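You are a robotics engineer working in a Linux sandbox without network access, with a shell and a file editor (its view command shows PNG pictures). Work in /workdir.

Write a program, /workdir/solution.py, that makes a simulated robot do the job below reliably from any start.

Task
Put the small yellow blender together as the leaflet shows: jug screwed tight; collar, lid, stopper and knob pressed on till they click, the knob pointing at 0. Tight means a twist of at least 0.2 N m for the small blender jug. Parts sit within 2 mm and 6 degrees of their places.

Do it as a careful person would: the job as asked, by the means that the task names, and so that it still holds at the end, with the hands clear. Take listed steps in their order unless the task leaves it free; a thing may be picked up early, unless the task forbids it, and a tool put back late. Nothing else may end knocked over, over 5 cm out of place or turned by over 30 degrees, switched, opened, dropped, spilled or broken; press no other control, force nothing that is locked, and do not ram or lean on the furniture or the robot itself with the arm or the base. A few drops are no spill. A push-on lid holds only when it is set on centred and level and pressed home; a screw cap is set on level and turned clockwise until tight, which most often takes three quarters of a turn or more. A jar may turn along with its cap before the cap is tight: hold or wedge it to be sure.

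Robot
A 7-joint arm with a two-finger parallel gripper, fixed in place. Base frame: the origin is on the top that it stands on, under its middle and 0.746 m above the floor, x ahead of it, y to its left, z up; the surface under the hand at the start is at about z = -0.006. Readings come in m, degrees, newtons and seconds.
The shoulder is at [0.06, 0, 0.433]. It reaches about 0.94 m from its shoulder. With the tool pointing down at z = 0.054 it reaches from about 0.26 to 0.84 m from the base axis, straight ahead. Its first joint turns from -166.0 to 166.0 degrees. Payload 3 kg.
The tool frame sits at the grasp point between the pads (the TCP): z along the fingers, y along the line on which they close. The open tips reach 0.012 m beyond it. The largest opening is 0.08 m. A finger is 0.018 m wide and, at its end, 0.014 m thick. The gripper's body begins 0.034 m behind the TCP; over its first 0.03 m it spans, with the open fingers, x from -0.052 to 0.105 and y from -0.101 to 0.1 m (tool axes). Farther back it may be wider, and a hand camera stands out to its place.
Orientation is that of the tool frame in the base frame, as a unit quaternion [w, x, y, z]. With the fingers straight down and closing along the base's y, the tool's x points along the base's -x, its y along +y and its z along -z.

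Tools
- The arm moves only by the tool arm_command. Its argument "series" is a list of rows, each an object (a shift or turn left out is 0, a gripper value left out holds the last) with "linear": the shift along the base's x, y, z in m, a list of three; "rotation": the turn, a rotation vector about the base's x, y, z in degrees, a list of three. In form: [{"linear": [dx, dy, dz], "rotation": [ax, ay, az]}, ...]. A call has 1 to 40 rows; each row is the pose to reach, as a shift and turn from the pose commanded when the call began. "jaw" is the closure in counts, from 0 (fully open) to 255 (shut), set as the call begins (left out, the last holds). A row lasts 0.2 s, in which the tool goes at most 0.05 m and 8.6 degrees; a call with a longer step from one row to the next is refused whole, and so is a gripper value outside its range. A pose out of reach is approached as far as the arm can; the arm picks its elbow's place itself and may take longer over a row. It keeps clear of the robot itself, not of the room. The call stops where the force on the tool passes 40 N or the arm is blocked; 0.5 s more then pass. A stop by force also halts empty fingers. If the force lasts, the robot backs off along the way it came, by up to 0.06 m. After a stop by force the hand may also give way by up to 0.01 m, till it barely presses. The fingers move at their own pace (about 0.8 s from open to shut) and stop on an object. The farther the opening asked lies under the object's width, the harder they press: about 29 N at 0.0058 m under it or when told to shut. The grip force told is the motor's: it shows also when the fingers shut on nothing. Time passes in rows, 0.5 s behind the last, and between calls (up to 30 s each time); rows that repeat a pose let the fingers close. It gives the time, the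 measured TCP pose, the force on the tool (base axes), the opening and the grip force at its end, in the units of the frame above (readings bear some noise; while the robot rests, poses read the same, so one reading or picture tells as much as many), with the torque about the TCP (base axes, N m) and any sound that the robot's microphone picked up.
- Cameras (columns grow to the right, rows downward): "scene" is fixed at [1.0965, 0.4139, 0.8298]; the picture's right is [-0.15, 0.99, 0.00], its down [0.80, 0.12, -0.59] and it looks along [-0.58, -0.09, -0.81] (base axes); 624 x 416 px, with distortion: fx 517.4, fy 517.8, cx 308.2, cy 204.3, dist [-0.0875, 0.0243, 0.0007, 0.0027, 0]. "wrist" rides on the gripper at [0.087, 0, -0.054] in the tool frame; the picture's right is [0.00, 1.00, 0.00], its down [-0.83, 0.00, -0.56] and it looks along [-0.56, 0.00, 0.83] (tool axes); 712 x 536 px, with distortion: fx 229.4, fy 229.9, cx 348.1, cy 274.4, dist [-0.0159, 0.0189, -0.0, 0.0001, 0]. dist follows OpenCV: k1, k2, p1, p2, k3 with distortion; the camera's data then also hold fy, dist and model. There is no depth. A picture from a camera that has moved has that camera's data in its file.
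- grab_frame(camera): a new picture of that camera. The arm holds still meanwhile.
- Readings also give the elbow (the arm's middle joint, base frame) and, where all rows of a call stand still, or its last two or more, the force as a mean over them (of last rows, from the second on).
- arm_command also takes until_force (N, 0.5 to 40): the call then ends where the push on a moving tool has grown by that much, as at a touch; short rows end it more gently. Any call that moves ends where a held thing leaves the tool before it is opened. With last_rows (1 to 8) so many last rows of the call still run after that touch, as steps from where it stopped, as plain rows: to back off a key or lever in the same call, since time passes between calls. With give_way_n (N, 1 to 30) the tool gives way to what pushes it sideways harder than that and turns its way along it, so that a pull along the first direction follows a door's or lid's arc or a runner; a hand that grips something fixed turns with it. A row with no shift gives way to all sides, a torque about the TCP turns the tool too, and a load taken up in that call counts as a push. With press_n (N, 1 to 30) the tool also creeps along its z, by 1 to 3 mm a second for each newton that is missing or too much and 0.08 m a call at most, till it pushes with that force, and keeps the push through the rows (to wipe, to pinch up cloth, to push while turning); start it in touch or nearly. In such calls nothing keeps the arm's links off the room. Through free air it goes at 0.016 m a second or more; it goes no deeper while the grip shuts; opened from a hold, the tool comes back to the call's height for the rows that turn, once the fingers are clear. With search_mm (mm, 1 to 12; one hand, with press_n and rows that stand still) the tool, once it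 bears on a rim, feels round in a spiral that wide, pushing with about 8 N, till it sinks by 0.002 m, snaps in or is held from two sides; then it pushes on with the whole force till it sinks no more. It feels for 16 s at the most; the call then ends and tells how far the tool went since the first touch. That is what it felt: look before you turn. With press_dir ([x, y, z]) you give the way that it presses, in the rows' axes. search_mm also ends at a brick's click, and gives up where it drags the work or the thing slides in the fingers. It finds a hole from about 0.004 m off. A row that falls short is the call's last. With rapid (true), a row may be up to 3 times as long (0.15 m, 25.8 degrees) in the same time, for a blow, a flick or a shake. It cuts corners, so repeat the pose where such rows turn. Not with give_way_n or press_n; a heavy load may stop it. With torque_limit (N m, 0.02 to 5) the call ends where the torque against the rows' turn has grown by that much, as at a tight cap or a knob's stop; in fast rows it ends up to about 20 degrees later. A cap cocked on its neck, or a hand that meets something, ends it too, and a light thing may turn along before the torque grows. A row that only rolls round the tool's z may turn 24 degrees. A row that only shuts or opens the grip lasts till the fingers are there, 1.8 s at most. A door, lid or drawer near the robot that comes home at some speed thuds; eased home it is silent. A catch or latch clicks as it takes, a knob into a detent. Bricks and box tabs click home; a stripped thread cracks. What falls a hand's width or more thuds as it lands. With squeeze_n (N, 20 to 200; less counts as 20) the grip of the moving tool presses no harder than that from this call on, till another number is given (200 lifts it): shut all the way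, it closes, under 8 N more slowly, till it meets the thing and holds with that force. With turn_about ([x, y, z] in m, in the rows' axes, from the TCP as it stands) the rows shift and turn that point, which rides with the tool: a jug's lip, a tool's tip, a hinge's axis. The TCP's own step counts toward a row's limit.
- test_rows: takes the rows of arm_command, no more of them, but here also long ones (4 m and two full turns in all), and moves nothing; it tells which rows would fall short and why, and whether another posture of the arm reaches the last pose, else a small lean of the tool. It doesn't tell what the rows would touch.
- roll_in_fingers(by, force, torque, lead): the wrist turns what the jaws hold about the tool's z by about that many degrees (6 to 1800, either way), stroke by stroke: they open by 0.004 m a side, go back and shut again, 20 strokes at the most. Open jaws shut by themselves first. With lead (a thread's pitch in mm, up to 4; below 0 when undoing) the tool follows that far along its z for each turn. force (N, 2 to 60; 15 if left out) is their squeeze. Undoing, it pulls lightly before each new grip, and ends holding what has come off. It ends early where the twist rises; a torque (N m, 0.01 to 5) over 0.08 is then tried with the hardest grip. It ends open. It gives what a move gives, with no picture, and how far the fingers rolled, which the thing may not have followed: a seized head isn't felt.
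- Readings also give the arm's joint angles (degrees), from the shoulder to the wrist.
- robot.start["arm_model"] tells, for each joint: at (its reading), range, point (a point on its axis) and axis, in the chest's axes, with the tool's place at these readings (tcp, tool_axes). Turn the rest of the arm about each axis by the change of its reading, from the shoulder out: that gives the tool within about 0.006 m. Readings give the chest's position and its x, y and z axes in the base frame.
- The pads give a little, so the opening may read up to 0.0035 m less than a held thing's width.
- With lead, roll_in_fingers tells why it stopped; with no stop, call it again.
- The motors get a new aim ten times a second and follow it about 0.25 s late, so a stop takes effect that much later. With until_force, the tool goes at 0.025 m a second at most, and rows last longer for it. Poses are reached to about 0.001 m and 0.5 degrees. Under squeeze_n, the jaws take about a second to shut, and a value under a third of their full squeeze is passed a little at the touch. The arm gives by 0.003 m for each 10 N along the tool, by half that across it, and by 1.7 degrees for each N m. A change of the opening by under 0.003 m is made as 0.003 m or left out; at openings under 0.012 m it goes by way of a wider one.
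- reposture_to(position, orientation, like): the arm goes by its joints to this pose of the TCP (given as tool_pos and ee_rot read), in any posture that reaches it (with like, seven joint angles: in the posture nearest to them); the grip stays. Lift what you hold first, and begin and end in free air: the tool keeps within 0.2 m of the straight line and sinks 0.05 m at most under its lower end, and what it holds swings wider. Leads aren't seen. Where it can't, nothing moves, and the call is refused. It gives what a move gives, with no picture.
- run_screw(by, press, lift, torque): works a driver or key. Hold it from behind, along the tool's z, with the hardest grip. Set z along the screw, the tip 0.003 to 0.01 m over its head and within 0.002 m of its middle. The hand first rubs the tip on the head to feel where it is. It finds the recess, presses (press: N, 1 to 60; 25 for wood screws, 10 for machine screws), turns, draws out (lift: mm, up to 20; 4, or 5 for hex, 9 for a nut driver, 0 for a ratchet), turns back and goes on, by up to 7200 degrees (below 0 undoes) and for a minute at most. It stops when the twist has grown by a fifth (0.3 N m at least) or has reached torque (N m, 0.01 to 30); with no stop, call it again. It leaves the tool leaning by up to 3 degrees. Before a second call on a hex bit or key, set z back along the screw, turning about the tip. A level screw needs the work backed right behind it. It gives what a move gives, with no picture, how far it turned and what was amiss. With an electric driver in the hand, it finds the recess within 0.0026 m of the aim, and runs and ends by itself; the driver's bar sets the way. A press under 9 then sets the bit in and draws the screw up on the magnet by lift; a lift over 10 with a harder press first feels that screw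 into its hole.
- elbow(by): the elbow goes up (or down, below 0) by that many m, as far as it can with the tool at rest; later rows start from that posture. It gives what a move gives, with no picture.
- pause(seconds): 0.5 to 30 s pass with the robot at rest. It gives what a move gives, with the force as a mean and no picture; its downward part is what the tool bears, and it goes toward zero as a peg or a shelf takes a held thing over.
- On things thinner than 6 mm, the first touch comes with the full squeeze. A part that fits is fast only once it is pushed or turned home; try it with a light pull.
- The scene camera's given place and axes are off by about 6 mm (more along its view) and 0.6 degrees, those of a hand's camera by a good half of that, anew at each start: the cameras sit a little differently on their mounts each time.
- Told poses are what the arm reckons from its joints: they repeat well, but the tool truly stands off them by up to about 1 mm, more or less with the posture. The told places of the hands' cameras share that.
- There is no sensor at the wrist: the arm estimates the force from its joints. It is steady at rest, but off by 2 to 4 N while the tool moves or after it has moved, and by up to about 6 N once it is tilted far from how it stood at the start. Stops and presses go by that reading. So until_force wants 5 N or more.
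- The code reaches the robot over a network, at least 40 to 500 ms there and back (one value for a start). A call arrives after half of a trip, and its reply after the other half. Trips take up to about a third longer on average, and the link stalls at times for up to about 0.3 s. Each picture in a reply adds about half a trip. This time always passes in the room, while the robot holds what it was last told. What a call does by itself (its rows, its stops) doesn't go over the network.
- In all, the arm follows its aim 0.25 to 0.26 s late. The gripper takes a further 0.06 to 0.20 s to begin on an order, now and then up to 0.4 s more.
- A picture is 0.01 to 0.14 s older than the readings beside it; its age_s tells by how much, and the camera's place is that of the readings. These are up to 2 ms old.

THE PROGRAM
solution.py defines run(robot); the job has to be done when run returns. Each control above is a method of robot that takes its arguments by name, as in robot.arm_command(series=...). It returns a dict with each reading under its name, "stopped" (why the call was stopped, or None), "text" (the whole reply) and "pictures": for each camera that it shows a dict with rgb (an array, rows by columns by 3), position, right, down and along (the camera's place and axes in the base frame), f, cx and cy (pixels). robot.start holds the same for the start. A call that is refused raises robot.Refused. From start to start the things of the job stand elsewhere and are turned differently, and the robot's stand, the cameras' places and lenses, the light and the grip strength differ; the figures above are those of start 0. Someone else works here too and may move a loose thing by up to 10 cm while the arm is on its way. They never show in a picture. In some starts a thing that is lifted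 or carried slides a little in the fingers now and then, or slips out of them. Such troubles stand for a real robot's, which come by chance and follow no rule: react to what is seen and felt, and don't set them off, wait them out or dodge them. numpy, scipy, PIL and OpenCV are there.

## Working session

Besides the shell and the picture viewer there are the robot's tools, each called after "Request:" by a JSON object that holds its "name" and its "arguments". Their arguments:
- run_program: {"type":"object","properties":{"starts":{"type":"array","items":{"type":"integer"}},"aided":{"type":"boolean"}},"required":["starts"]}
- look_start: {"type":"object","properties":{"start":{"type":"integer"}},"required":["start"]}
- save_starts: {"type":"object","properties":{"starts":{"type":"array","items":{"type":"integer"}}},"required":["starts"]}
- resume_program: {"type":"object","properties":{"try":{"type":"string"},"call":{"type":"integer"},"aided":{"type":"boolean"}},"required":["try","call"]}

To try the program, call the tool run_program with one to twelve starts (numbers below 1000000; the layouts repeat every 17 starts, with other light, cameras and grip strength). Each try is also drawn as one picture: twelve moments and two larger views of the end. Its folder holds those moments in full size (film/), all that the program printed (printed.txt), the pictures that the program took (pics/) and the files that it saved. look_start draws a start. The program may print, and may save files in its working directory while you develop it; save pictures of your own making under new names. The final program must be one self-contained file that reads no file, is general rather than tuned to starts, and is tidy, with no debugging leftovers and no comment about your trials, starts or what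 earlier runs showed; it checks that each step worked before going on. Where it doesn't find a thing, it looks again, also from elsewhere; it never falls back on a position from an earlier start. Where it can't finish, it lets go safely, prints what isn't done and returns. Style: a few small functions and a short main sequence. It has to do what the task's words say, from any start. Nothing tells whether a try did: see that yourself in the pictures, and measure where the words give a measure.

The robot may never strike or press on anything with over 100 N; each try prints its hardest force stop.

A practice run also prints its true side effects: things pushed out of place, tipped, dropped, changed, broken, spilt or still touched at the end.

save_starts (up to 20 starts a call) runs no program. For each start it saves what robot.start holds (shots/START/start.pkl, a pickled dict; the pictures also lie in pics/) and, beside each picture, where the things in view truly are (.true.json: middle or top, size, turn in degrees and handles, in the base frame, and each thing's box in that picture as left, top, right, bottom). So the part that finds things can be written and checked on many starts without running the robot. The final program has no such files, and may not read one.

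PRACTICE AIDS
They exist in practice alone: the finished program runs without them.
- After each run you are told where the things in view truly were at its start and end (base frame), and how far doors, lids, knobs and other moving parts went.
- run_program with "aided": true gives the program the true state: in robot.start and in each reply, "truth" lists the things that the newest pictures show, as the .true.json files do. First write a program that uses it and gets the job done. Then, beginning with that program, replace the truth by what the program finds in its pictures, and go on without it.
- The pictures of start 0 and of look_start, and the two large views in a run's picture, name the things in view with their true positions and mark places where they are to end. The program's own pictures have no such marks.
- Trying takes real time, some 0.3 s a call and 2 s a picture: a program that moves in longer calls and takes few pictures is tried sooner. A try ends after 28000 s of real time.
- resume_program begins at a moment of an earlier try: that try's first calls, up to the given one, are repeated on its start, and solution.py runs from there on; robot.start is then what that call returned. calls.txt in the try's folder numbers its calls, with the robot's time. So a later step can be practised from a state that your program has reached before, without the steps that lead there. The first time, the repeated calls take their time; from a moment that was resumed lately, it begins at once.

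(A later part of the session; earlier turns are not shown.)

```bash
cd /workdir && cat src/g_steps.py
```

```text
# ---------------------------------------------------------------- grips

FINGERTIP = 0.0123
FINGER_SIDE = 0.009


def grip_on(part, yaw, lean, side):
    """The tool's pose in the part's frame, with the fingers' lowest corner at the part's holding height."""
    corner = 0.0043 * np.cos(np.radians(lean)) + FINGER_SIDE * abs(np.sin(np.radians(lean)))
    flare = turn(x=2.7 * side * (part is JUG))
    return turn(z=yaw) @ shift(0, side * part.wall, part.hold + corner) @ hand(0, lean) @ flare @ shift(z=-0.008)


def grips_on(part, leans):
    grips = [grip_on(part, yaw, lean, side) for yaw in part.yaws for lean in leans
             for side in ((1, -1) if part.wall else (0,))]
    return [grip for grip in grips if part is not JUG or grip[0, 3] > -0.025]


def strain(bench, tool, points, obstacles, lift, liked_yaw):
    """How awkward it is to bring the hand down to this pose; infinite if it cannot be done."""
    if not (in_reach(tool) and in_reach(raised(tool, lift))):
        return np.inf
    room = obstacles.clearance(with_wrist(tool, points))
    if room < 0.002:
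        return np.inf
    failed = sum(apart(tool, other) < 0.02 and angle_between(tool, other) < 40 for other in bench.barred)
    upright = tool @ hand(0)
    return (max(0.012 - room, 0) / 0.002 + tilt(upright) / 8 + abs(wrap(heading(upright) - liked_yaw)) / 90
            + 3 * failed)


def plan(bench, part):
    """The grip, and the part's pose on the base, that suit both taking it and setting it on."""
    obstacles, points = bench.obstacles(but=part), hand_points(part.width + part.slack)
    seats = [part.seat @ turn(z=yaw + part.winding) for yaw in np.arange(0, 360, part.period)]
    yaw, choice, least = heading(bench.board), None, np.inf
    for grip in grips_on(part, part.leans) if tilt(bench.loose[part]) < 30 else []:
        taking = strain(bench, bench.loose[part] @ grip, points, obstacles, part.approach, yaw)
        for seat in seats if taking < least else []:
            setting = strain(bench, bench.base @ seat @ grip, PALM, obstacles, part.entry + 0.02,
                             yaw + 170 * (part is JUG))
            if taking + setting < least:
                choice, least = (grip, seat), taking + setting
    return choice


# ---------------------------------------------------------------- steps

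LEAD = 0.004   # of the jug's thread
TIGHT = 0.6    # N m as read, which leaves room for the reading's error


def hook_in(lid):
    """The tool's pose with its far finger in the lid's hole, leaning no more than the reach demands."""
    tip = shift(*lid[:3, 3]) @ turn(z=bearing(lid)) @ shift(-0.008, 0, 0.019)
    hooks = [tip @ turn(y=-lean) @ hand(90) @ shift(0, 0.04, -FINGERTIP) for lean in range(11)]
    return next((hook for hook in hooks if in_reach(hook)), hooks[-1])


def draw_lid_nearer(bench):
    """Hooks one finger into the lid's hole and slides it toward the robot."""
    arm, lid = bench.arm, bench.loose[LID]
    way = max(np.hypot(*(lid[:3, 3] - SHOULDER)[:2]) - 0.77, 0.03)
    lids = [shift(*length * inward(lid)) @ lid for length in [*np.linspace(0, way + 0.005, 8), way]]
    hooks = [hook_in(pose) for pose in lids]
    if stretch(hooks[0]) > WRIST_REACH[1] + 0.015:
        raise GiveUp("the lid lies out of reach")
    arm.jaws(0.08)
    bench.fly(raised(hooks[0], 0.035))
    if bench.look().support(LID.shape[:1], lid) < 0.1:
        raise Retry("it has been moved")
    if arm.feel(hooks[0], 0.002) or arm.travel(hooks[1:-1], 0.004, until_force=12):
        raise Retry("the finger met something")
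    arm.move(hooks[-1], raised(hooks[-1], 0.035), step=0.01)
    bench.loose[LID] = lids[-1]


def push_jug_up(bench):
    """Pushes the lying jug by the top of its mouth, over the edge of its foot, until it falls onto the foot."""
    arm, jug = bench.arm, bench.loose[JUG]
    yaw = direction(jug[:3, 2])
    edge = shift(*apply(shift(*jug[:3, 3]) @ turn(z=yaw) @ turn(y=tilt(jug)), [0.025, 0, 0])) @ turn(z=yaw)
    rims = [apply(edge @ shift(0.01) @ turn(y=tip), [-0.065, 0, JUG.height]) for tip in np.linspace(tilt(jug), 10, 12)]
    facing = min((yaw, yaw + 180), key=lambda angle: abs(wrap(angle - bearing(jug) - 45)))
    tools = [shift(*rim) @ shift(z=-0.006) @ hand(facing) for rim in rims]
    start = shift(*0.03 * edge[:3, 0]) @ tools[0]
    arm.jaws(0.01)
    bench.fly(raised(start, 0.04))
    arm.travel([start, *tools], 0.005, until_force=8)
    arm.move(raised(arm.aim, 0.04), step=0.005)
    bench.lost(JUG, edge)


def handholds(part, pose, floor):
    """Pairs of tool poses, to take the part and to let go of it. Between them a tipped part is turned toward upright."""
    if tilt(pose) < 30:
        return [(pose @ grip, pose @ grip) for grip in grips_on(part, part.leans)]
    x, y, z = apply(pose, [0, 0, part.waist])
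    yaws = [direction(pose[:3, 2])] if tilt(pose) < 170 else direction(pose[:3, 0]) + np.arange(45, 360, 90)
    swing = min(tilt(pose), 68)
    return [[shift(x, y, max(z, floor + 0.0135)) @ hand(yaw + flip, lean) @ shift(z=-0.004) for lean in leans]
            for yaw in yaws for flip, leans in ((0, (23 - swing, 23)), (180, (23, 23 - swing)))]


def set_aside(bench, part):
    """Puts a part that lies tipped or awkwardly on a place that has been cleared."""
    arm, pose, floor = bench.arm, bench.loose[part], bench.board[2, 3]
    width = min(2 * part.radius + 0.016, 0.08) if tilt(pose) > 30 else part.width + part.slack
    obstacles, points, ways = bench.obstacles(but=part), hand_points(width), []
    for taking, turned in handholds(part, pose, floor):
        body = apply(turned @ inverse(taking) @ pose, part.bulk[0])
        lowest = min(body[:, 2].min(), apply(turned, points)[:, 2].min() - 0.001)
        for place in bench.cleared or [at_height(pose, floor)]:
            for spin in range(0, 360, 30):
                setting = shift(*place[:3, 3]) @ turn(z=spin) @ shift(*-body.mean(0)[:2], -lowest) @ turned
                cost = sum(strain(bench, tool, points, obstacles, 0.05, bearing(tool) + 45) for tool in (taking, setting))
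                ways.append((-cost - 10 * stretch(setting), (taking, setting)))
    ease, (taking, setting) = best(ways)
    if np.isinf(ease):
        raise GiveUp(f"the {part.name} cannot be reached")
    arm.jaws(width)
    bench.fly(raised(taking, 0.05))
    if arm.feel(taking) and apart(arm.pose, taking) > 0.003:
        bench.barred.append(taking)
        raise Retry("the hand met something")
    take_hold(arm, part)
    arm.move(raised(arm.aim, 0.03), step=0.007)
    bench.fly(raised(setting, 0.03), part, inverse(pose) @ taking)
    arm.feel(setting, 0.003)
    bench.loose[part] = setting @ inverse(taking) @ pose
    arm.jaws(width)
    arm.move(raised(arm.aim, 0.05), step=0.01)


def choose_grip(bench, part):
    """Finds the part and a way to take it. One that lies tipped or out of reach is first put right."""
    yaw = heading(bench.board)
    if part in bench.loose and (choice := plan(bench, part)):
        yaw = heading(bench.loose[part] @ choice[0] @ hand(0))
    for _ in range(5):
        view = bench.locate(part, yaw)
        if choice := plan(bench, part):
            return view, *choice
        if part is LID:
            draw_lid_nearer(bench)
        elif part is JUG and tilt(bench.loose[JUG]) > 30:
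            push_jug_up(bench)
        else:
            set_aside(bench, part)
    raise GiveUp(f"the {part.name} cannot be taken as it lies")


def pick_up(bench, part):
    arm = bench.arm
    from_above, grip, seat = choose_grip(bench, part)
    arm.jaws(part.width + part.slack)
    bench.fly(raised(bench.loose[part] @ grip, part.approach))
    close = bench.look()
    pose = refine([from_above, close], part.shape, bench.loose[part], STANDING)
    if close.support(part.shape[:1], pose) < 0.2:
        raise Retry("it has been moved")
    bench.loose[part] = pose
    arm.move(raised(pose @ grip, part.approach - 0.01))
    if arm.feel(pose @ grip):
        if apart(arm.pose, pose @ grip) > 0.002:
            bench.barred.append(pose @ grip)
            raise Retry("the hand met something")
        arm.move(raised(arm.aim, 0.0005))
    take_hold(arm, part)
    grip = inverse(pose) @ arm.pose
    if not holds(arm, part):
        arm.jaws(part.width + part.slack)
        raise Retry("the fingers did not get it")
    if not part.rest:
        bench.cleared.append(pose)
    return grip, seat


def take_hold(arm, part):
    """Shuts the jaws; on the soft lid only as far as it takes."""
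    for width in (0.033, 0.0295) if part is LID else [0]:
        arm.jaws(width)
        if arm.reading["grip_force"] > 3.5:
            return


def holds(arm, part):
    least = 0.028 if part is LID else max(part.width - 0.008, 0.002)
    return arm.reading["grip_force"] > 1 and least < arm.opening < part.width + 0.004


def grip_as_seen(bench, part, grip):
    """The grip as the hand camera shows it, for a part may have slid or turned between the fingers."""
    view, arm = bench.look(), bench.arm
    if not holds(arm, part):
        raise Retry("it slipped out of the fingers")
    return inverse(pose_in_hand(view, part, arm.pose, grip, arm.held_width)) @ arm.pose


def lower(arm, part, tool, search):
    """Lowers the held part until it rests, and tells whether that is in its seat."""
    landing, free_force = raised(tool, part.proud), arm.force
    touched = (arm.feel(raised(tool, part.entry + 0.004), 0.005, 8) or arm.feel(raised(landing, 0.003), 0.0012, 5)
               or arm.feel(raised(landing, -0.005), 0.0006, 5))
    if search and arm.pose[2, 3] > landing[2, 3] + 0.002:
        arm.press(8, search_mm=3)
    rests = touched and arm.pose[2, 3] < landing[2, 3] + 0.002
    return rests and (part is not KNOB or arm.press_till_click(free_force))


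def set_on(bench, part, grip, seat):
    """Carries the part over its seat and sets it in. Feeling round on the jug would lever the collar off."""
    arm, goal = bench.arm, bench.base @ seat
    arm.move(raised(arm.aim, 0.02), step=0.007)
    for attempt in range(3):
        bench.fly(raised(goal @ grip, part.entry + 0.025), part, grip)
        search = part is KNOB or attempt > 0 and part in (COLLAR, ROTOR)
        if lower(arm, part, goal @ grip_as_seen(bench, part, grip), search):
            return
        if part in (LID, STOPPER):
            goal = goal @ turn(z=10)
    raise Retry("it did not go into its seat")


def let_go(arm, part):
    arm.jaws(max(arm.opening, part.width) + (0.006 if part in (ROTOR, GASKET) else 0.014))
    arm.move(raised(arm.aim, part.approach), step=0.01)


def put_back(bench, part, grip):
    arm, tool = bench.arm, bench.loose[part] @ grip
    try:
        bench.fly(raised(tool, 0.03), part, grip)
    finally:
        if holds(arm, part):
            arm.feel(at_height(arm.aim, tool[2, 3] - 0.003), 0.003)
            let_go(arm, part)


def bring(bench, part):
    """Takes the part to its seat. If that fails, it is put back, or is looked for where the hand lost it."""
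    arm = bench.arm
    grip, seat = pick_up(bench, part)
    try:
        set_on(bench, part, grip, seat)
    except Retry:
        if holds(arm, part):
            put_back(bench, part, grip)
        else:
            bench.lost(part, arm.pose @ inverse(grip))
        raise
    bench.fitted[part] = seat
    del bench.loose[part]
    let_go(arm, part)


def press_on_top(bench, part):
    """Presses on the part with the fingertips until it clicks."""
    arm = bench.arm
    top = apply(bench.base @ part.seat, [0, 0, part.height + FINGERTIP])
    tool = shift(*top) @ hand(heading(arm.aim @ hand(0)))
    arm.jaws(part.push)
    bench.fly(raised(tool, 0.02))
    arm.feel(shift(*-0.007 * plumb(tool)) @ tool)
    free_force = arm.force
    arm.feel(shift(*0.004 * plumb(tool)) @ tool, 0.0008, 5)
    arm.press_till_click(free_force)
    arm.move(raised(arm.aim, 0.025), step=0.01)


def lift_and_press(bench, part, yaw):
    """Lifts the part a little, so that an open catch at or under it is freed, and presses it home anew."""
    arm = bench.arm
    tool = bench.base @ part.seat @ shift(z=0.001) @ grip_on(part, yaw, 0, 0)
    arm.jaws(part.width + part.slack)
    bench.fly(raised(tool, part.approach))
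    arm.feel(tool)
    take_hold(arm, part)
    arm.travel([raised(tool, 0.006), raised(tool, 0.004)], 0.001)
    arm.clicked = False
    arm.press_till_click(arm.force)
    let_go(arm, part)


def press_home(bench, part):
    """Presses until the part's catch and all those under it, which may pop open meanwhile, have been heard to take."""
    arm, due = bench.arm, sum(other.push is not None for other in bench.fitted)
    if not arm.clicked:
        press_on_top(bench, part)
    for yaw in (0, 60, -30, 30, 90, -60, 0, 45):
        if arm.catches < due:
            inspect(bench, part)
            lift_and_press(bench, part, yaw)
    if arm.catches < due:
        raise GiveUp(f"a catch at or under the {part.name} does not click")


def jug_on_base(bench):
    """Looks down on the jug in the collar and returns its pose."""
    seat = bench.base @ bench.fitted[JUG]
    side = heading(bench.board) + 150
    view = bench.look_down_on(raised(seat, JUG.height), JUG.radius, side + wrap(heading(seat) + 90 - side, 180))
    bench.track_base(view)
    score, jug = spot(view, JUG, [raised(bench.base @ JUG.seat, lift) for lift in (0, 0.003, 0.006)])
    if score < SEEN:
        bench.lost(JUG, seat)
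        raise Retry("it does not stand in the collar")
    jug = shift(*refine([view], JUG.shape, jug, UPRIGHT)[:3, 3]) @ turn(z=heading(jug))
    bench.centre_on(jug)
    bench.fitted[JUG] = inverse(bench.base) @ jug
    return jug


def spread_in_jug(bench, jug):
    """Spreads the fingers in the jug's mouth, with the wrist wound up, and bears down to keep the collar on."""
    arm = bench.arm
    tool = shift(*apply(jug, [0, 0, JUG.height])) @ hand(bearing(jug) + ROLL_RANGE[1] - 3)
    arm.jaws(0.036)
    bench.fly(raised(tool, 0.03))
    if arm.feel(tool):
        raise Retry("the fingers met its rim")
    arm.jaws(0.058, rows=5)
    arm.move(shift(*7 * GIVE * plumb(tool)) @ tool, step=0.001)


def turn_jug(bench):
    """One clockwise stroke, in small steps near the thread's end. Tells whether the jug got tight."""
    arm, end = bench.arm, max(JUG.winding + 12, bench.wound + 20)
    while bench.wound < end and (roll := wrist_roll(arm.pose)) > ROLL_RANGE[0] + 8:
        angle = np.clip(JUG.winding - 20 - bench.wound, 2, roll - ROLL_RANGE[0] - 5)
        arm.travel([raised(arm.aim, -LEAD * angle / 360) @ turn(z=angle)], 0.01, **{"torque_limit": 0.5} if angle > 2 else {})
        bench.wound += roll - wrist_roll(arm.pose)
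        if arm.reading["torque"][2] > TIGHT:
            return True
    return False


def screw_tight(bench):
    """Screws the jug down until the twist is high enough or the motor base turns along."""
    arm = bench.arm
    jug = jug_on_base(bench)
    for _ in range(6):
        base = bench.base
        spread_in_jug(bench, jug)
        tight = turn_jug(bench)
        arm.jaws(0.036)
        arm.move(raised(arm.aim, 0.03), step=0.01)
        bench.fitted[JUG] = JUG.seat @ turn(z=JUG.winding - bench.wound)
        jug = jug_on_base(bench)
        if tight or wrap(heading(base) - heading(bench.base)) > 3:
            return
    raise GiveUp("the jug does not get tight")


def look_at_seat(bench, part):
    """How well the part shows in its seat, and its pose there."""
    if part is KNOB:
        bench.fly(bench.base @ shift(0, -0.11, 0.12) @ hand(90, 15))
        view = bench.look()
    else:
        top = raised(bench.base @ part.seat, part.height)
        view = bench.look_down_on(top, max(part.radius, 0.03), heading(bench.board), 0.13)
    bench.track_base(view)
    return spot(view, part, [bench.base @ part.seat])


def inspect(bench, part):
    score, pose = look_at_seat(bench, part)
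    if part in (JUG, LID, STOPPER) and score > SEEN:
        bench.centre_on(pose)
    return score, pose


def fit(bench, part):
    bench.arm.clicked = False
    for _ in range(6):
        try:
            if part is KNOB:
                look_at_seat(bench, part)
            if part not in bench.fitted:
                bring(bench, part)
            if part is JUG:
                screw_tight(bench)
            if part.push is not None:
                press_home(bench, part)
            inspect(bench, part)
            return
        except Retry as trouble:
            print(f"The {part.name}: {trouble}")
            bench.arm.move(raised(bench.arm.aim, 0.04))
    raise GiveUp(f"the {part.name} would not go on")


def withdraw(arm):
    arm.travel([at_height(arm.aim, max(arm.aim[2, 3], 0.34))], 0.03)
    arm.jaws(0.08)


def run(robot):
    bench, left = Bench(robot), list(PARTS)
    try:
        bench.find_base()
        bench.survey(PARTS)
        for part in PARTS:
            fit(bench, part)
            left.remove(part)
    except (GiveUp, Retry) as trouble:
        print(f"Not done: {', '.join(part.name for part in left)} ({trouble})")
    withdraw(bench.arm)
```

```bash
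cd /workdir && cat src/c_vision.py src/d_shapes.py
```

```text
# ---------------------------------------------------------------- outlines in pictures

@dataclass
class Figure:
    """Convex bodies that make one silhouette, and those that may hide it. A shape is a list of figures."""
    bodies: list
    behind: list = ()


def lathe(*profile, around=np.arange(0, 360, 7.5)):
    """Corner points of a convex round body, from pairs of radius and height in mm."""
    x, y = np.cos(np.radians(around)), np.sin(np.radians(around))
    return MM * np.vstack([np.c_[r * x, r * y, 0 * x + h] for r, h in profile])


def hoop(profile, start, end, pieces):
    ends = np.linspace(start, end, pieces + 1)
    return [lathe(*profile, around=np.linspace(a, b, 3)) for a, b in zip(ends, ends[1:])]


def tube(radius, *stations):
    ball = lathe(*[(radius * np.cos(a), radius * np.sin(a)) for a in np.linspace(-1.4, 1.4, 7)], around=range(0, 360, 30))
    return [np.vstack([ball + MM * a, ball + MM * b]) for a, b in zip(np.array(stations), np.array(stations[1:]))]


def block(xs, ys, zs):
    return MM * np.array([(x, y, z) for x in xs for y in ys for z in zs], float)


def fingers(opening):
    gap = opening / MM / 2
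    pad = block((-10, 10), (gap - 1, gap + 15), (-9, 12.5))
    shank = np.vstack([block((-10, 10), (gap + 4, gap + 16), [-7]), block((-12, 12), (gap, gap + 28), [-36])])
    return [body * [1, side, 1] for body in (pad, shank) for side in (-1, 1)]


def twist(six):
    return shift(*six[:3]) @ turn(*six[3:])


def sample(image, pixels):
    grid = np.clip(pixels, -9, 9999).astype(np.float32)
    return cv2.remap(image, grid[..., 0], grid[..., 1], cv2.INTER_LINEAR)


class Hull:
    """The convex hull of points in a plane, such as the image of a convex body."""

    def __init__(self, pixels):
        self.order = cv2.convexHull(pixels.astype(np.float32), returnPoints=False).ravel()
        corners = pixels[self.order]
        sides = np.roll(corners, -1, 0) - corners
        self.lengths = np.linalg.norm(sides, axis=1) + 1e-9
        self.normals = sides[:, ::-1] * [1, -1] / self.lengths[:, None]
        self.levels = (corners * self.normals).sum(1)

    def distance(self, points):
        """Roughly how far points lie outside; below 0 within."""
        return (points @ self.normals.T - self.levels).max(-1) + (0 if len(self.order) > 2 else np.inf)

    def walk(self, body, spacing, least):
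        """Evenly spread points of the body along its image's border, with the normals there."""
        way = np.r_[0, np.cumsum(self.lengths)]
        count = int(np.clip(way[-1] / spacing, least, 150))
        at = np.interp((np.arange(count) + 0.5) / count * way[-1], way, np.arange(len(way)))
        side, share = at.astype(int), at[:, None] % 1
        return body[self.order[side]] * (1 - share) + body[np.roll(self.order, -1)[side]] * share, self.normals[side]


class View:
    """One picture with its camera, and the bodies that hide parts of it."""

    def __init__(self, picture, mount=np.eye(4), hiding=(), lowest=np.inf):
        self.lens = picture
        self.told = shift(*picture["position"])
        self.told[:3, :3] = np.transpose([picture["right"], picture["down"], picture["along"]])
        self.frame = self.told @ mount
        self.hiding = [Hull(self.project(body)) for body in hiding]
        self.rgb = cv2.GaussianBlur(picture["rgb"].astype(np.float32), (0, 0), 0.7)
        self.limit = [self.rgb.shape[1] - 5, min(self.rgb.shape[0] - 5, picture["cy"] + lowest * picture["f"])]
        self.tones = self.rgb @ np.float32([[0.33, 0.33, 0.33], [-1, 0, 1], [-0.4, 0.8, -0.4]]).T

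    @cached_property
    def grain(self):
        """Per pixel the doubled angle of its edge as a vector, of length 1 for a clear edge."""
        gx, gy = (cv2.Sobel(self.tones, -1, *order, scale=0.125) for order in ((1, 0), (0, 1)))
        xx, yy, xy = (gx * gx).sum(2), (gy * gy).sum(2), (gx * gy).sum(2)
        power = xx + yy
        level = power + cv2.GaussianBlur(power, (0, 0), 3) + (1.0 + 0.015 * self.tones[..., 0]) ** 2
        return cv2.GaussianBlur(1.5 * np.dstack([xx - yy, 2 * xy]) / level[..., None], (0, 0), 0.8)

    @cached_property
    def colours(self):
        red, green, blue = np.log(self.rgb + 8).transpose(2, 0, 1)
        masks = dict(blue=blue - red > 0.15, red=red - green > 0.6,
                     yellow=(green - blue > 0.6) & (red - green < 0.6))
        masks["plain"] = ~np.any(list(masks.values()), 0)
        return {name: mask.astype(np.float32) for name, mask in masks.items()}

    def project(self, points):
        local = (points - self.frame[:3, 3]) @ self.frame[:3, :3]
        depth = np.maximum(local[..., 2], 0.005)
        x, y = np.clip(local[..., 0] / depth, -2, 2), np.clip(local[..., 1] / depth, -2, 2)
        k1, k2, p1, p2, k3 = self.lens.get("dist", np.zeros(5))
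        rr = x * x + y * y
        gain = 1 + rr * (k1 + rr * (k2 + rr * k3))
        u = x * gain + 2 * p1 * x * y + p2 * (rr + 2 * x * x)
        v = y * gain + 2 * p2 * x * y + p1 * (rr + 2 * y * y)
        return np.stack([self.lens["f"] * u + self.lens["cx"],
                         self.lens.get("fy", self.lens["f"]) * v + self.lens["cy"]], -1)

    def on_level(self, pixel, z):
        """The point at height z that shows at this pixel."""
        ray = self.frame[:3, :3] @ [pixel[0] - self.lens["cx"], pixel[1] - self.lens["cy"], self.lens["f"]]
        rough = self.frame[:2, 3] + ray[:2] * (z - self.frame[2, 3]) / ray[2]
        return np.r_[least_squares(lambda xy: self.project(np.r_[xy, z]) - pixel, rough).x, z]

    def pitch(self, pose):
        """The length that a pixel spans at this place."""
        return apart(pose, self.frame) / self.lens["f"]

    def shows(self, pixels):
        shown = (pixels > 5).all(-1) & (pixels < self.limit).all(-1)
        for hull in self.hiding:
            shown &= hull.distance(pixels) > 3
        return shown

    def outline(self, shape, pose, spacing=3.0):
        """Points on the visible outline, in the part's frame, with their normals in the picture."""
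        found = []
        for figure in shape:
            hulls = [Hull(self.project(apply(pose, body))) for body in [*figure.bodies, *figure.behind]]
            least = max(8, 20 // len(figure.bodies))
            walks = [hull.walk(body, spacing, least) for hull, body in zip(hulls, figure.bodies)]
            owners = np.repeat(np.arange(len(walks)), [len(points) for points, _ in walks])
            points, normals = map(np.vstack, zip(*walks))
            pixels = self.project(apply(pose, points))
            shown = self.shows(pixels)
            for i, hull in enumerate(hulls):
                shown &= (owners == i) | (hull.distance(pixels) > 0.3)
            found.append((points[shown], normals[shown]))
        return tuple(map(np.vstack, zip(*found)))

    def edges(self, pixels, normals, reach):
        """For each point, how far along its normal the best edge lies and how clear it is (0 to 1)."""
        steps = np.arange(-reach - 2.5, reach + 2.6, 0.25)
        lines = pixels[:, None] + steps[:, None] * normals[:, None]
        across = normals[:, None, ::-1] * [1, -1]
        tones = sum(sample(self.tones, lines + k * across) for k in (-1, 0, 1)) / 3
        slope = 4 * np.linalg.norm(gaussian_filter1d(tones, 2, axis=1, order=1), axis=2)
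        before, here, after = slope[:, 9:-11], slope[:, 10:-10], slope[:, 11:-9]
        sharp = here - 0.5 * (slope[:, :-20] + slope[:, 20:])
        peaks = np.maximum(sharp, 0) * (here > before) * (here >= after)
        best = np.arange(len(pixels)), (peaks * np.exp(-(steps[10:-10] / reach) ** 2)).argmax(1)
        fine = 0.125 * (before - after)[best] / np.minimum((before - 2 * here + after)[best], -1e-6)
        clear = peaks[best] ** 2 / (peaks[best] ** 2 + (1.0 + 0.012 * tones[..., 0].mean(1)) ** 2)
        return steps[10:-10][best[1]] + np.clip(fine, -0.2, 0.2), clear

    def support(self, shape, pose, colour=None):
        """The share of the shape's outline that the picture bears out."""
        points, normals = self.outline(shape, pose)
        if len(points) < 10:
            return 0.0
        pixels = self.project(apply(pose, points))
        within = sample(self.colours[colour], (pixels - 2.5 * normals)[None])[0] if colour else 1
        return (self.edges(pixels, normals, 1.25)[1] * within).mean()

    def match(self, shape, poses, colour=None):
        """The best of poses that lie near to each other, with its score; colour is that within the outline."""
        points, normals = self.outline(shape, poses[len(poses) // 2], 4.0)
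        if len(points) < 10:
            return 0.0, poses[0]
        pixels = self.project(points @ poses[:, :3, :3].transpose(0, 2, 1) + poses[:, None, :3, 3])
        doubled = np.c_[normals[:, 0] ** 2 - normals[:, 1] ** 2, 2 * normals.prod(1)]
        scores = (sample(self.grain, pixels) * doubled).sum((1, 2)) / (len(points) + 5)
        if colour:
            scores *= 0.4 + 0.6 * sample(self.colours[colour], pixels - 2 * normals).mean(1)
        return scores.max(), poses[scores.argmax()]


def edge_gaps(view, shape, pose, reach):
    """Finds the outline's edges and gives a function that tells how far another pose misses them."""
    points, normals = view.outline(shape, pose)
    if not len(points):
        return lambda other: np.zeros(0)
    pixels = view.project(apply(pose, points))
    offsets, clear = view.edges(pixels, normals, reach)
    return lambda other: clear * (((view.project(apply(other, points)) - pixels) * normals).sum(1) - offsets)


def solve(gaps, spread, scale):
    """The most likely parameters, each expected to lie within its spread."""
    def residuals(x):
        r = gaps(x * spread) / scale
        return np.r_[np.sign(r) * np.sqrt(np.log1p(r * r)), x]
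    return least_squares(residuals, np.zeros(len(spread)), method="lm", xtol=1e-3, ftol=1e-4).x * spread


def refine(views, shape, pose, spread, pivot=None):
    """Moves the pose onto the pictures' edges, by shifts and turns about the pivot's axes."""
    pivot = shift(*pose[:3, 3]) if pivot is None else pivot
    for reach in (3.0, 2.0, 1.25):
        finders, local = [edge_gaps(view, shape, pose, reach) for view in views], inverse(pivot) @ pose
        six = solve(lambda x: np.concatenate([gaps(pivot @ twist(x) @ local) for gaps in finders]), spread, reach / 3)
        pose = pivot @ twist(six) @ local
    return pose


def slid(pose, span, step):
    """The pose at the places of a level grid round it."""
    ticks = np.arange(-round(span / step), round(span / step) + 1) * step
    poses = np.tile(pose, (len(ticks) ** 2, 1, 1))
    poses[:, :2, 3] += np.stack(np.meshgrid(ticks, ticks), -1).reshape(-1, 2)
    return poses


def best(scored):
    return max(scored, key=lambda entry: entry[0], default=(0.0, None))


# ---------------------------------------------------------------- the blender

@dataclass(eq=False)
class Part:
    name: str
    shape: list
    seat: np.ndarray        # its pose on the motor base
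    entry: float            # how far over the seat it begins to mate
    hold: float             # height of the fingertips on it
    width: float            # its thickness between the pads
    colour: str = "plain"
    cue: list = ()          # the figures that show its yaw
    period: float = 15.0    # turns by this angle fit the seat equally well
    wall: float = 0.0       # radius at which it is pinched; 0 grips it across
    rest: float = 0.0       # height of the stand that it is laid out on
    slack: float = 0.02     # how much wider than it the jaws open
    proud: float = 0.002    # how far over its seat it may still be when the hand feels it land
    winding: float = 0.0    # by how much it is turned clockwise after that
    push: float = None      # opening of the fingertips that press it home
    tips: tuple = ()        # tilts at which it may come to lie after a fall
    waist: float = 0.0      # height at which it is gripped then
    yaws: tuple = range(0, 360, 15)
    leans: tuple = (0, -8, 8, -15, 15, -22, 22, -30, 30, -40, 40)

    @cached_property
    def bulk(self):
        return [np.vstack([body for figure in shape for body in figure.bodies])
                for shape in (self.shape, self.cue) if shape]

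    def laid(self, place, tip, yaw):
        """Its pose with its middle over the place and its top tipped toward yaw."""
        pose = turn(z=yaw) @ turn(y=tip) @ turn(z=45) @ shift(z=-self.height / 2)
        return shift(*place[:3, 3]) @ raised(pose, -apply(pose, self.bulk[0])[:, 2].min())

    @property
    def height(self):
        return self.bulk[0][:, 2].max()

    @property
    def radius(self):
        return max(np.linalg.norm(body[:, :2], axis=1).max() for body in self.bulk)

    @property
    def approach(self):
        return self.height - self.hold + 0.03


HOUSING = np.vstack([block((-58, 58), (-58, 58), [0]), block((-48, 48), (-51, 51), [72])])
SOCKET = [piece for side in (0, 90, 180, 270)
          for piece in hoop([(38, 72), (38, 83), (31.8, 83), (30.4, 81.6), (30.4, 72)], side + 12.6, side + 77.4, 6)]
DIAL = block((-33.1, 33.1), (-111.9, -54), [41])
BASE = [Figure([*SOCKET, lathe((8.9, 72), (8.9, 73.7))]), Figure([DIAL], [HOUSING])]
BASE_BULK = [HOUSING, lathe((38, 83)), block((-41, 41), (-118, -50), [41])]
LEAFLET_ZONE = [block((-320, 320), (115 + 25 * i, 450), [top]) for i, top in enumerate((55, 110, 165, 270))]

LUGGED = Figure([lathe((28, 0), (29.25, 1.3), (29.25, 29.8)),
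                 block((-36.3, 36.3), (-5, 5), (2, 10)), block((-5, 5), (-36.3, 36.3), (2, 10))])
SPINDLE = Figure([lathe((24.6, 8.2), (24.6, 10.1)), lathe((5.7, 9), (5.7, 35), (4.7, 36))], [lathe((16.5, 14), (16.5, 22))])
RING = Figure(hoop([(24.2, 0.8), (24.8, 1.4), (24.8, 3.4), (24.2, 4), (19, 0.8), (19, 4)], 0, 360, 24))
BOWL = lathe((44.1, 115), (41.2, 52), (24.8, 17))
GLASS = [Figure([lathe((44.1, 115))]), Figure([lathe((40.3, 115))]), Figure([BOWL, lathe((24.8, 17), (24.8, 0))])]
HANDLE = Figure(tube(5.8, (-48, 0, 104), (-64, 0, 104), (-73, 0, 101), (-76, 0, 92), (-74, 0, 66), (-64, 0, 56)), [BOWL])
CAP = [Figure([lathe((45.5, 8.1), (45.5, 12.3)), lathe((21.7, 13), (21.7, 26))]), Figure([lathe((15.9, 25.6))])]
PLUG = Figure([lathe((18.6, 9), (18.6, 21), (16, 23.1)), lathe((13.1, 0), (14.2, 1.8), (14.2, 9))])
DRUM = Figure([lathe((13.8, 0), (13.9, 15.9), (13.1, 16.6))])
POINTER = Figure([block((-1.5, 1.5), (1, 12.2), [17.8])])

COLLAR = Part("collar", [LUGGED, Figure([lathe((25.9, 29.8))])], shift(z=0.072), entry=0.011, hold=0.013, width=0.0585,
              cue=[LUGGED], period=90, push=0.04, tips=(90, 180), waist=0.018, yaws=np.arange(7.5, 360, 15))
ROTOR = Part("rotor", [SPINDLE], shift(z=0.074), entry=0.028, hold=0.024, width=0.011, rest=0.001, proud=0.0005, tips=(127,), waist=0.009, leans=(0, -8, 8))
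GASKET = Part("gasket", [RING], shift(z=0.084), entry=0.027, hold=0.0, width=0.0063, colour="red", wall=0.0217,
              rest=0.007, slack=0.01, proud=0.0265, leans=(0,))
JUG = Part("jug", GLASS, shift(z=0.088), entry=0.023, hold=0.091, width=0.004, colour=None, cue=[HANDLE], period=360,
           wall=0.04, proud=0.006, winding=542, tips=(68,), yaws=range(15, 360, 30), leans=(0, -8, 8, -15, 15))
LID = Part("lid", CAP, shift(z=0.195), entry=0.008, hold=0.0145, width=0.0438, proud=0.0015, push=0.022, leans=(0, -8, 8, -15, 15))
STOPPER = Part("stopper", [PLUG], shift(z=0.213), entry=0.008, hold=0.0095, width=0.036, push=0.0, tips=(63, 90, 180), waist=0.015)
KNOB = Part("knob", [DRUM, POINTER], shift(0, -0.089, 0.041), entry=0.011, hold=0.004, width=0.0273,
            period=360, tips=(90, 180), waist=0.008)
PARTS = [COLLAR, ROTOR, GASKET, JUG, LID, STOPPER, KNOB]
```

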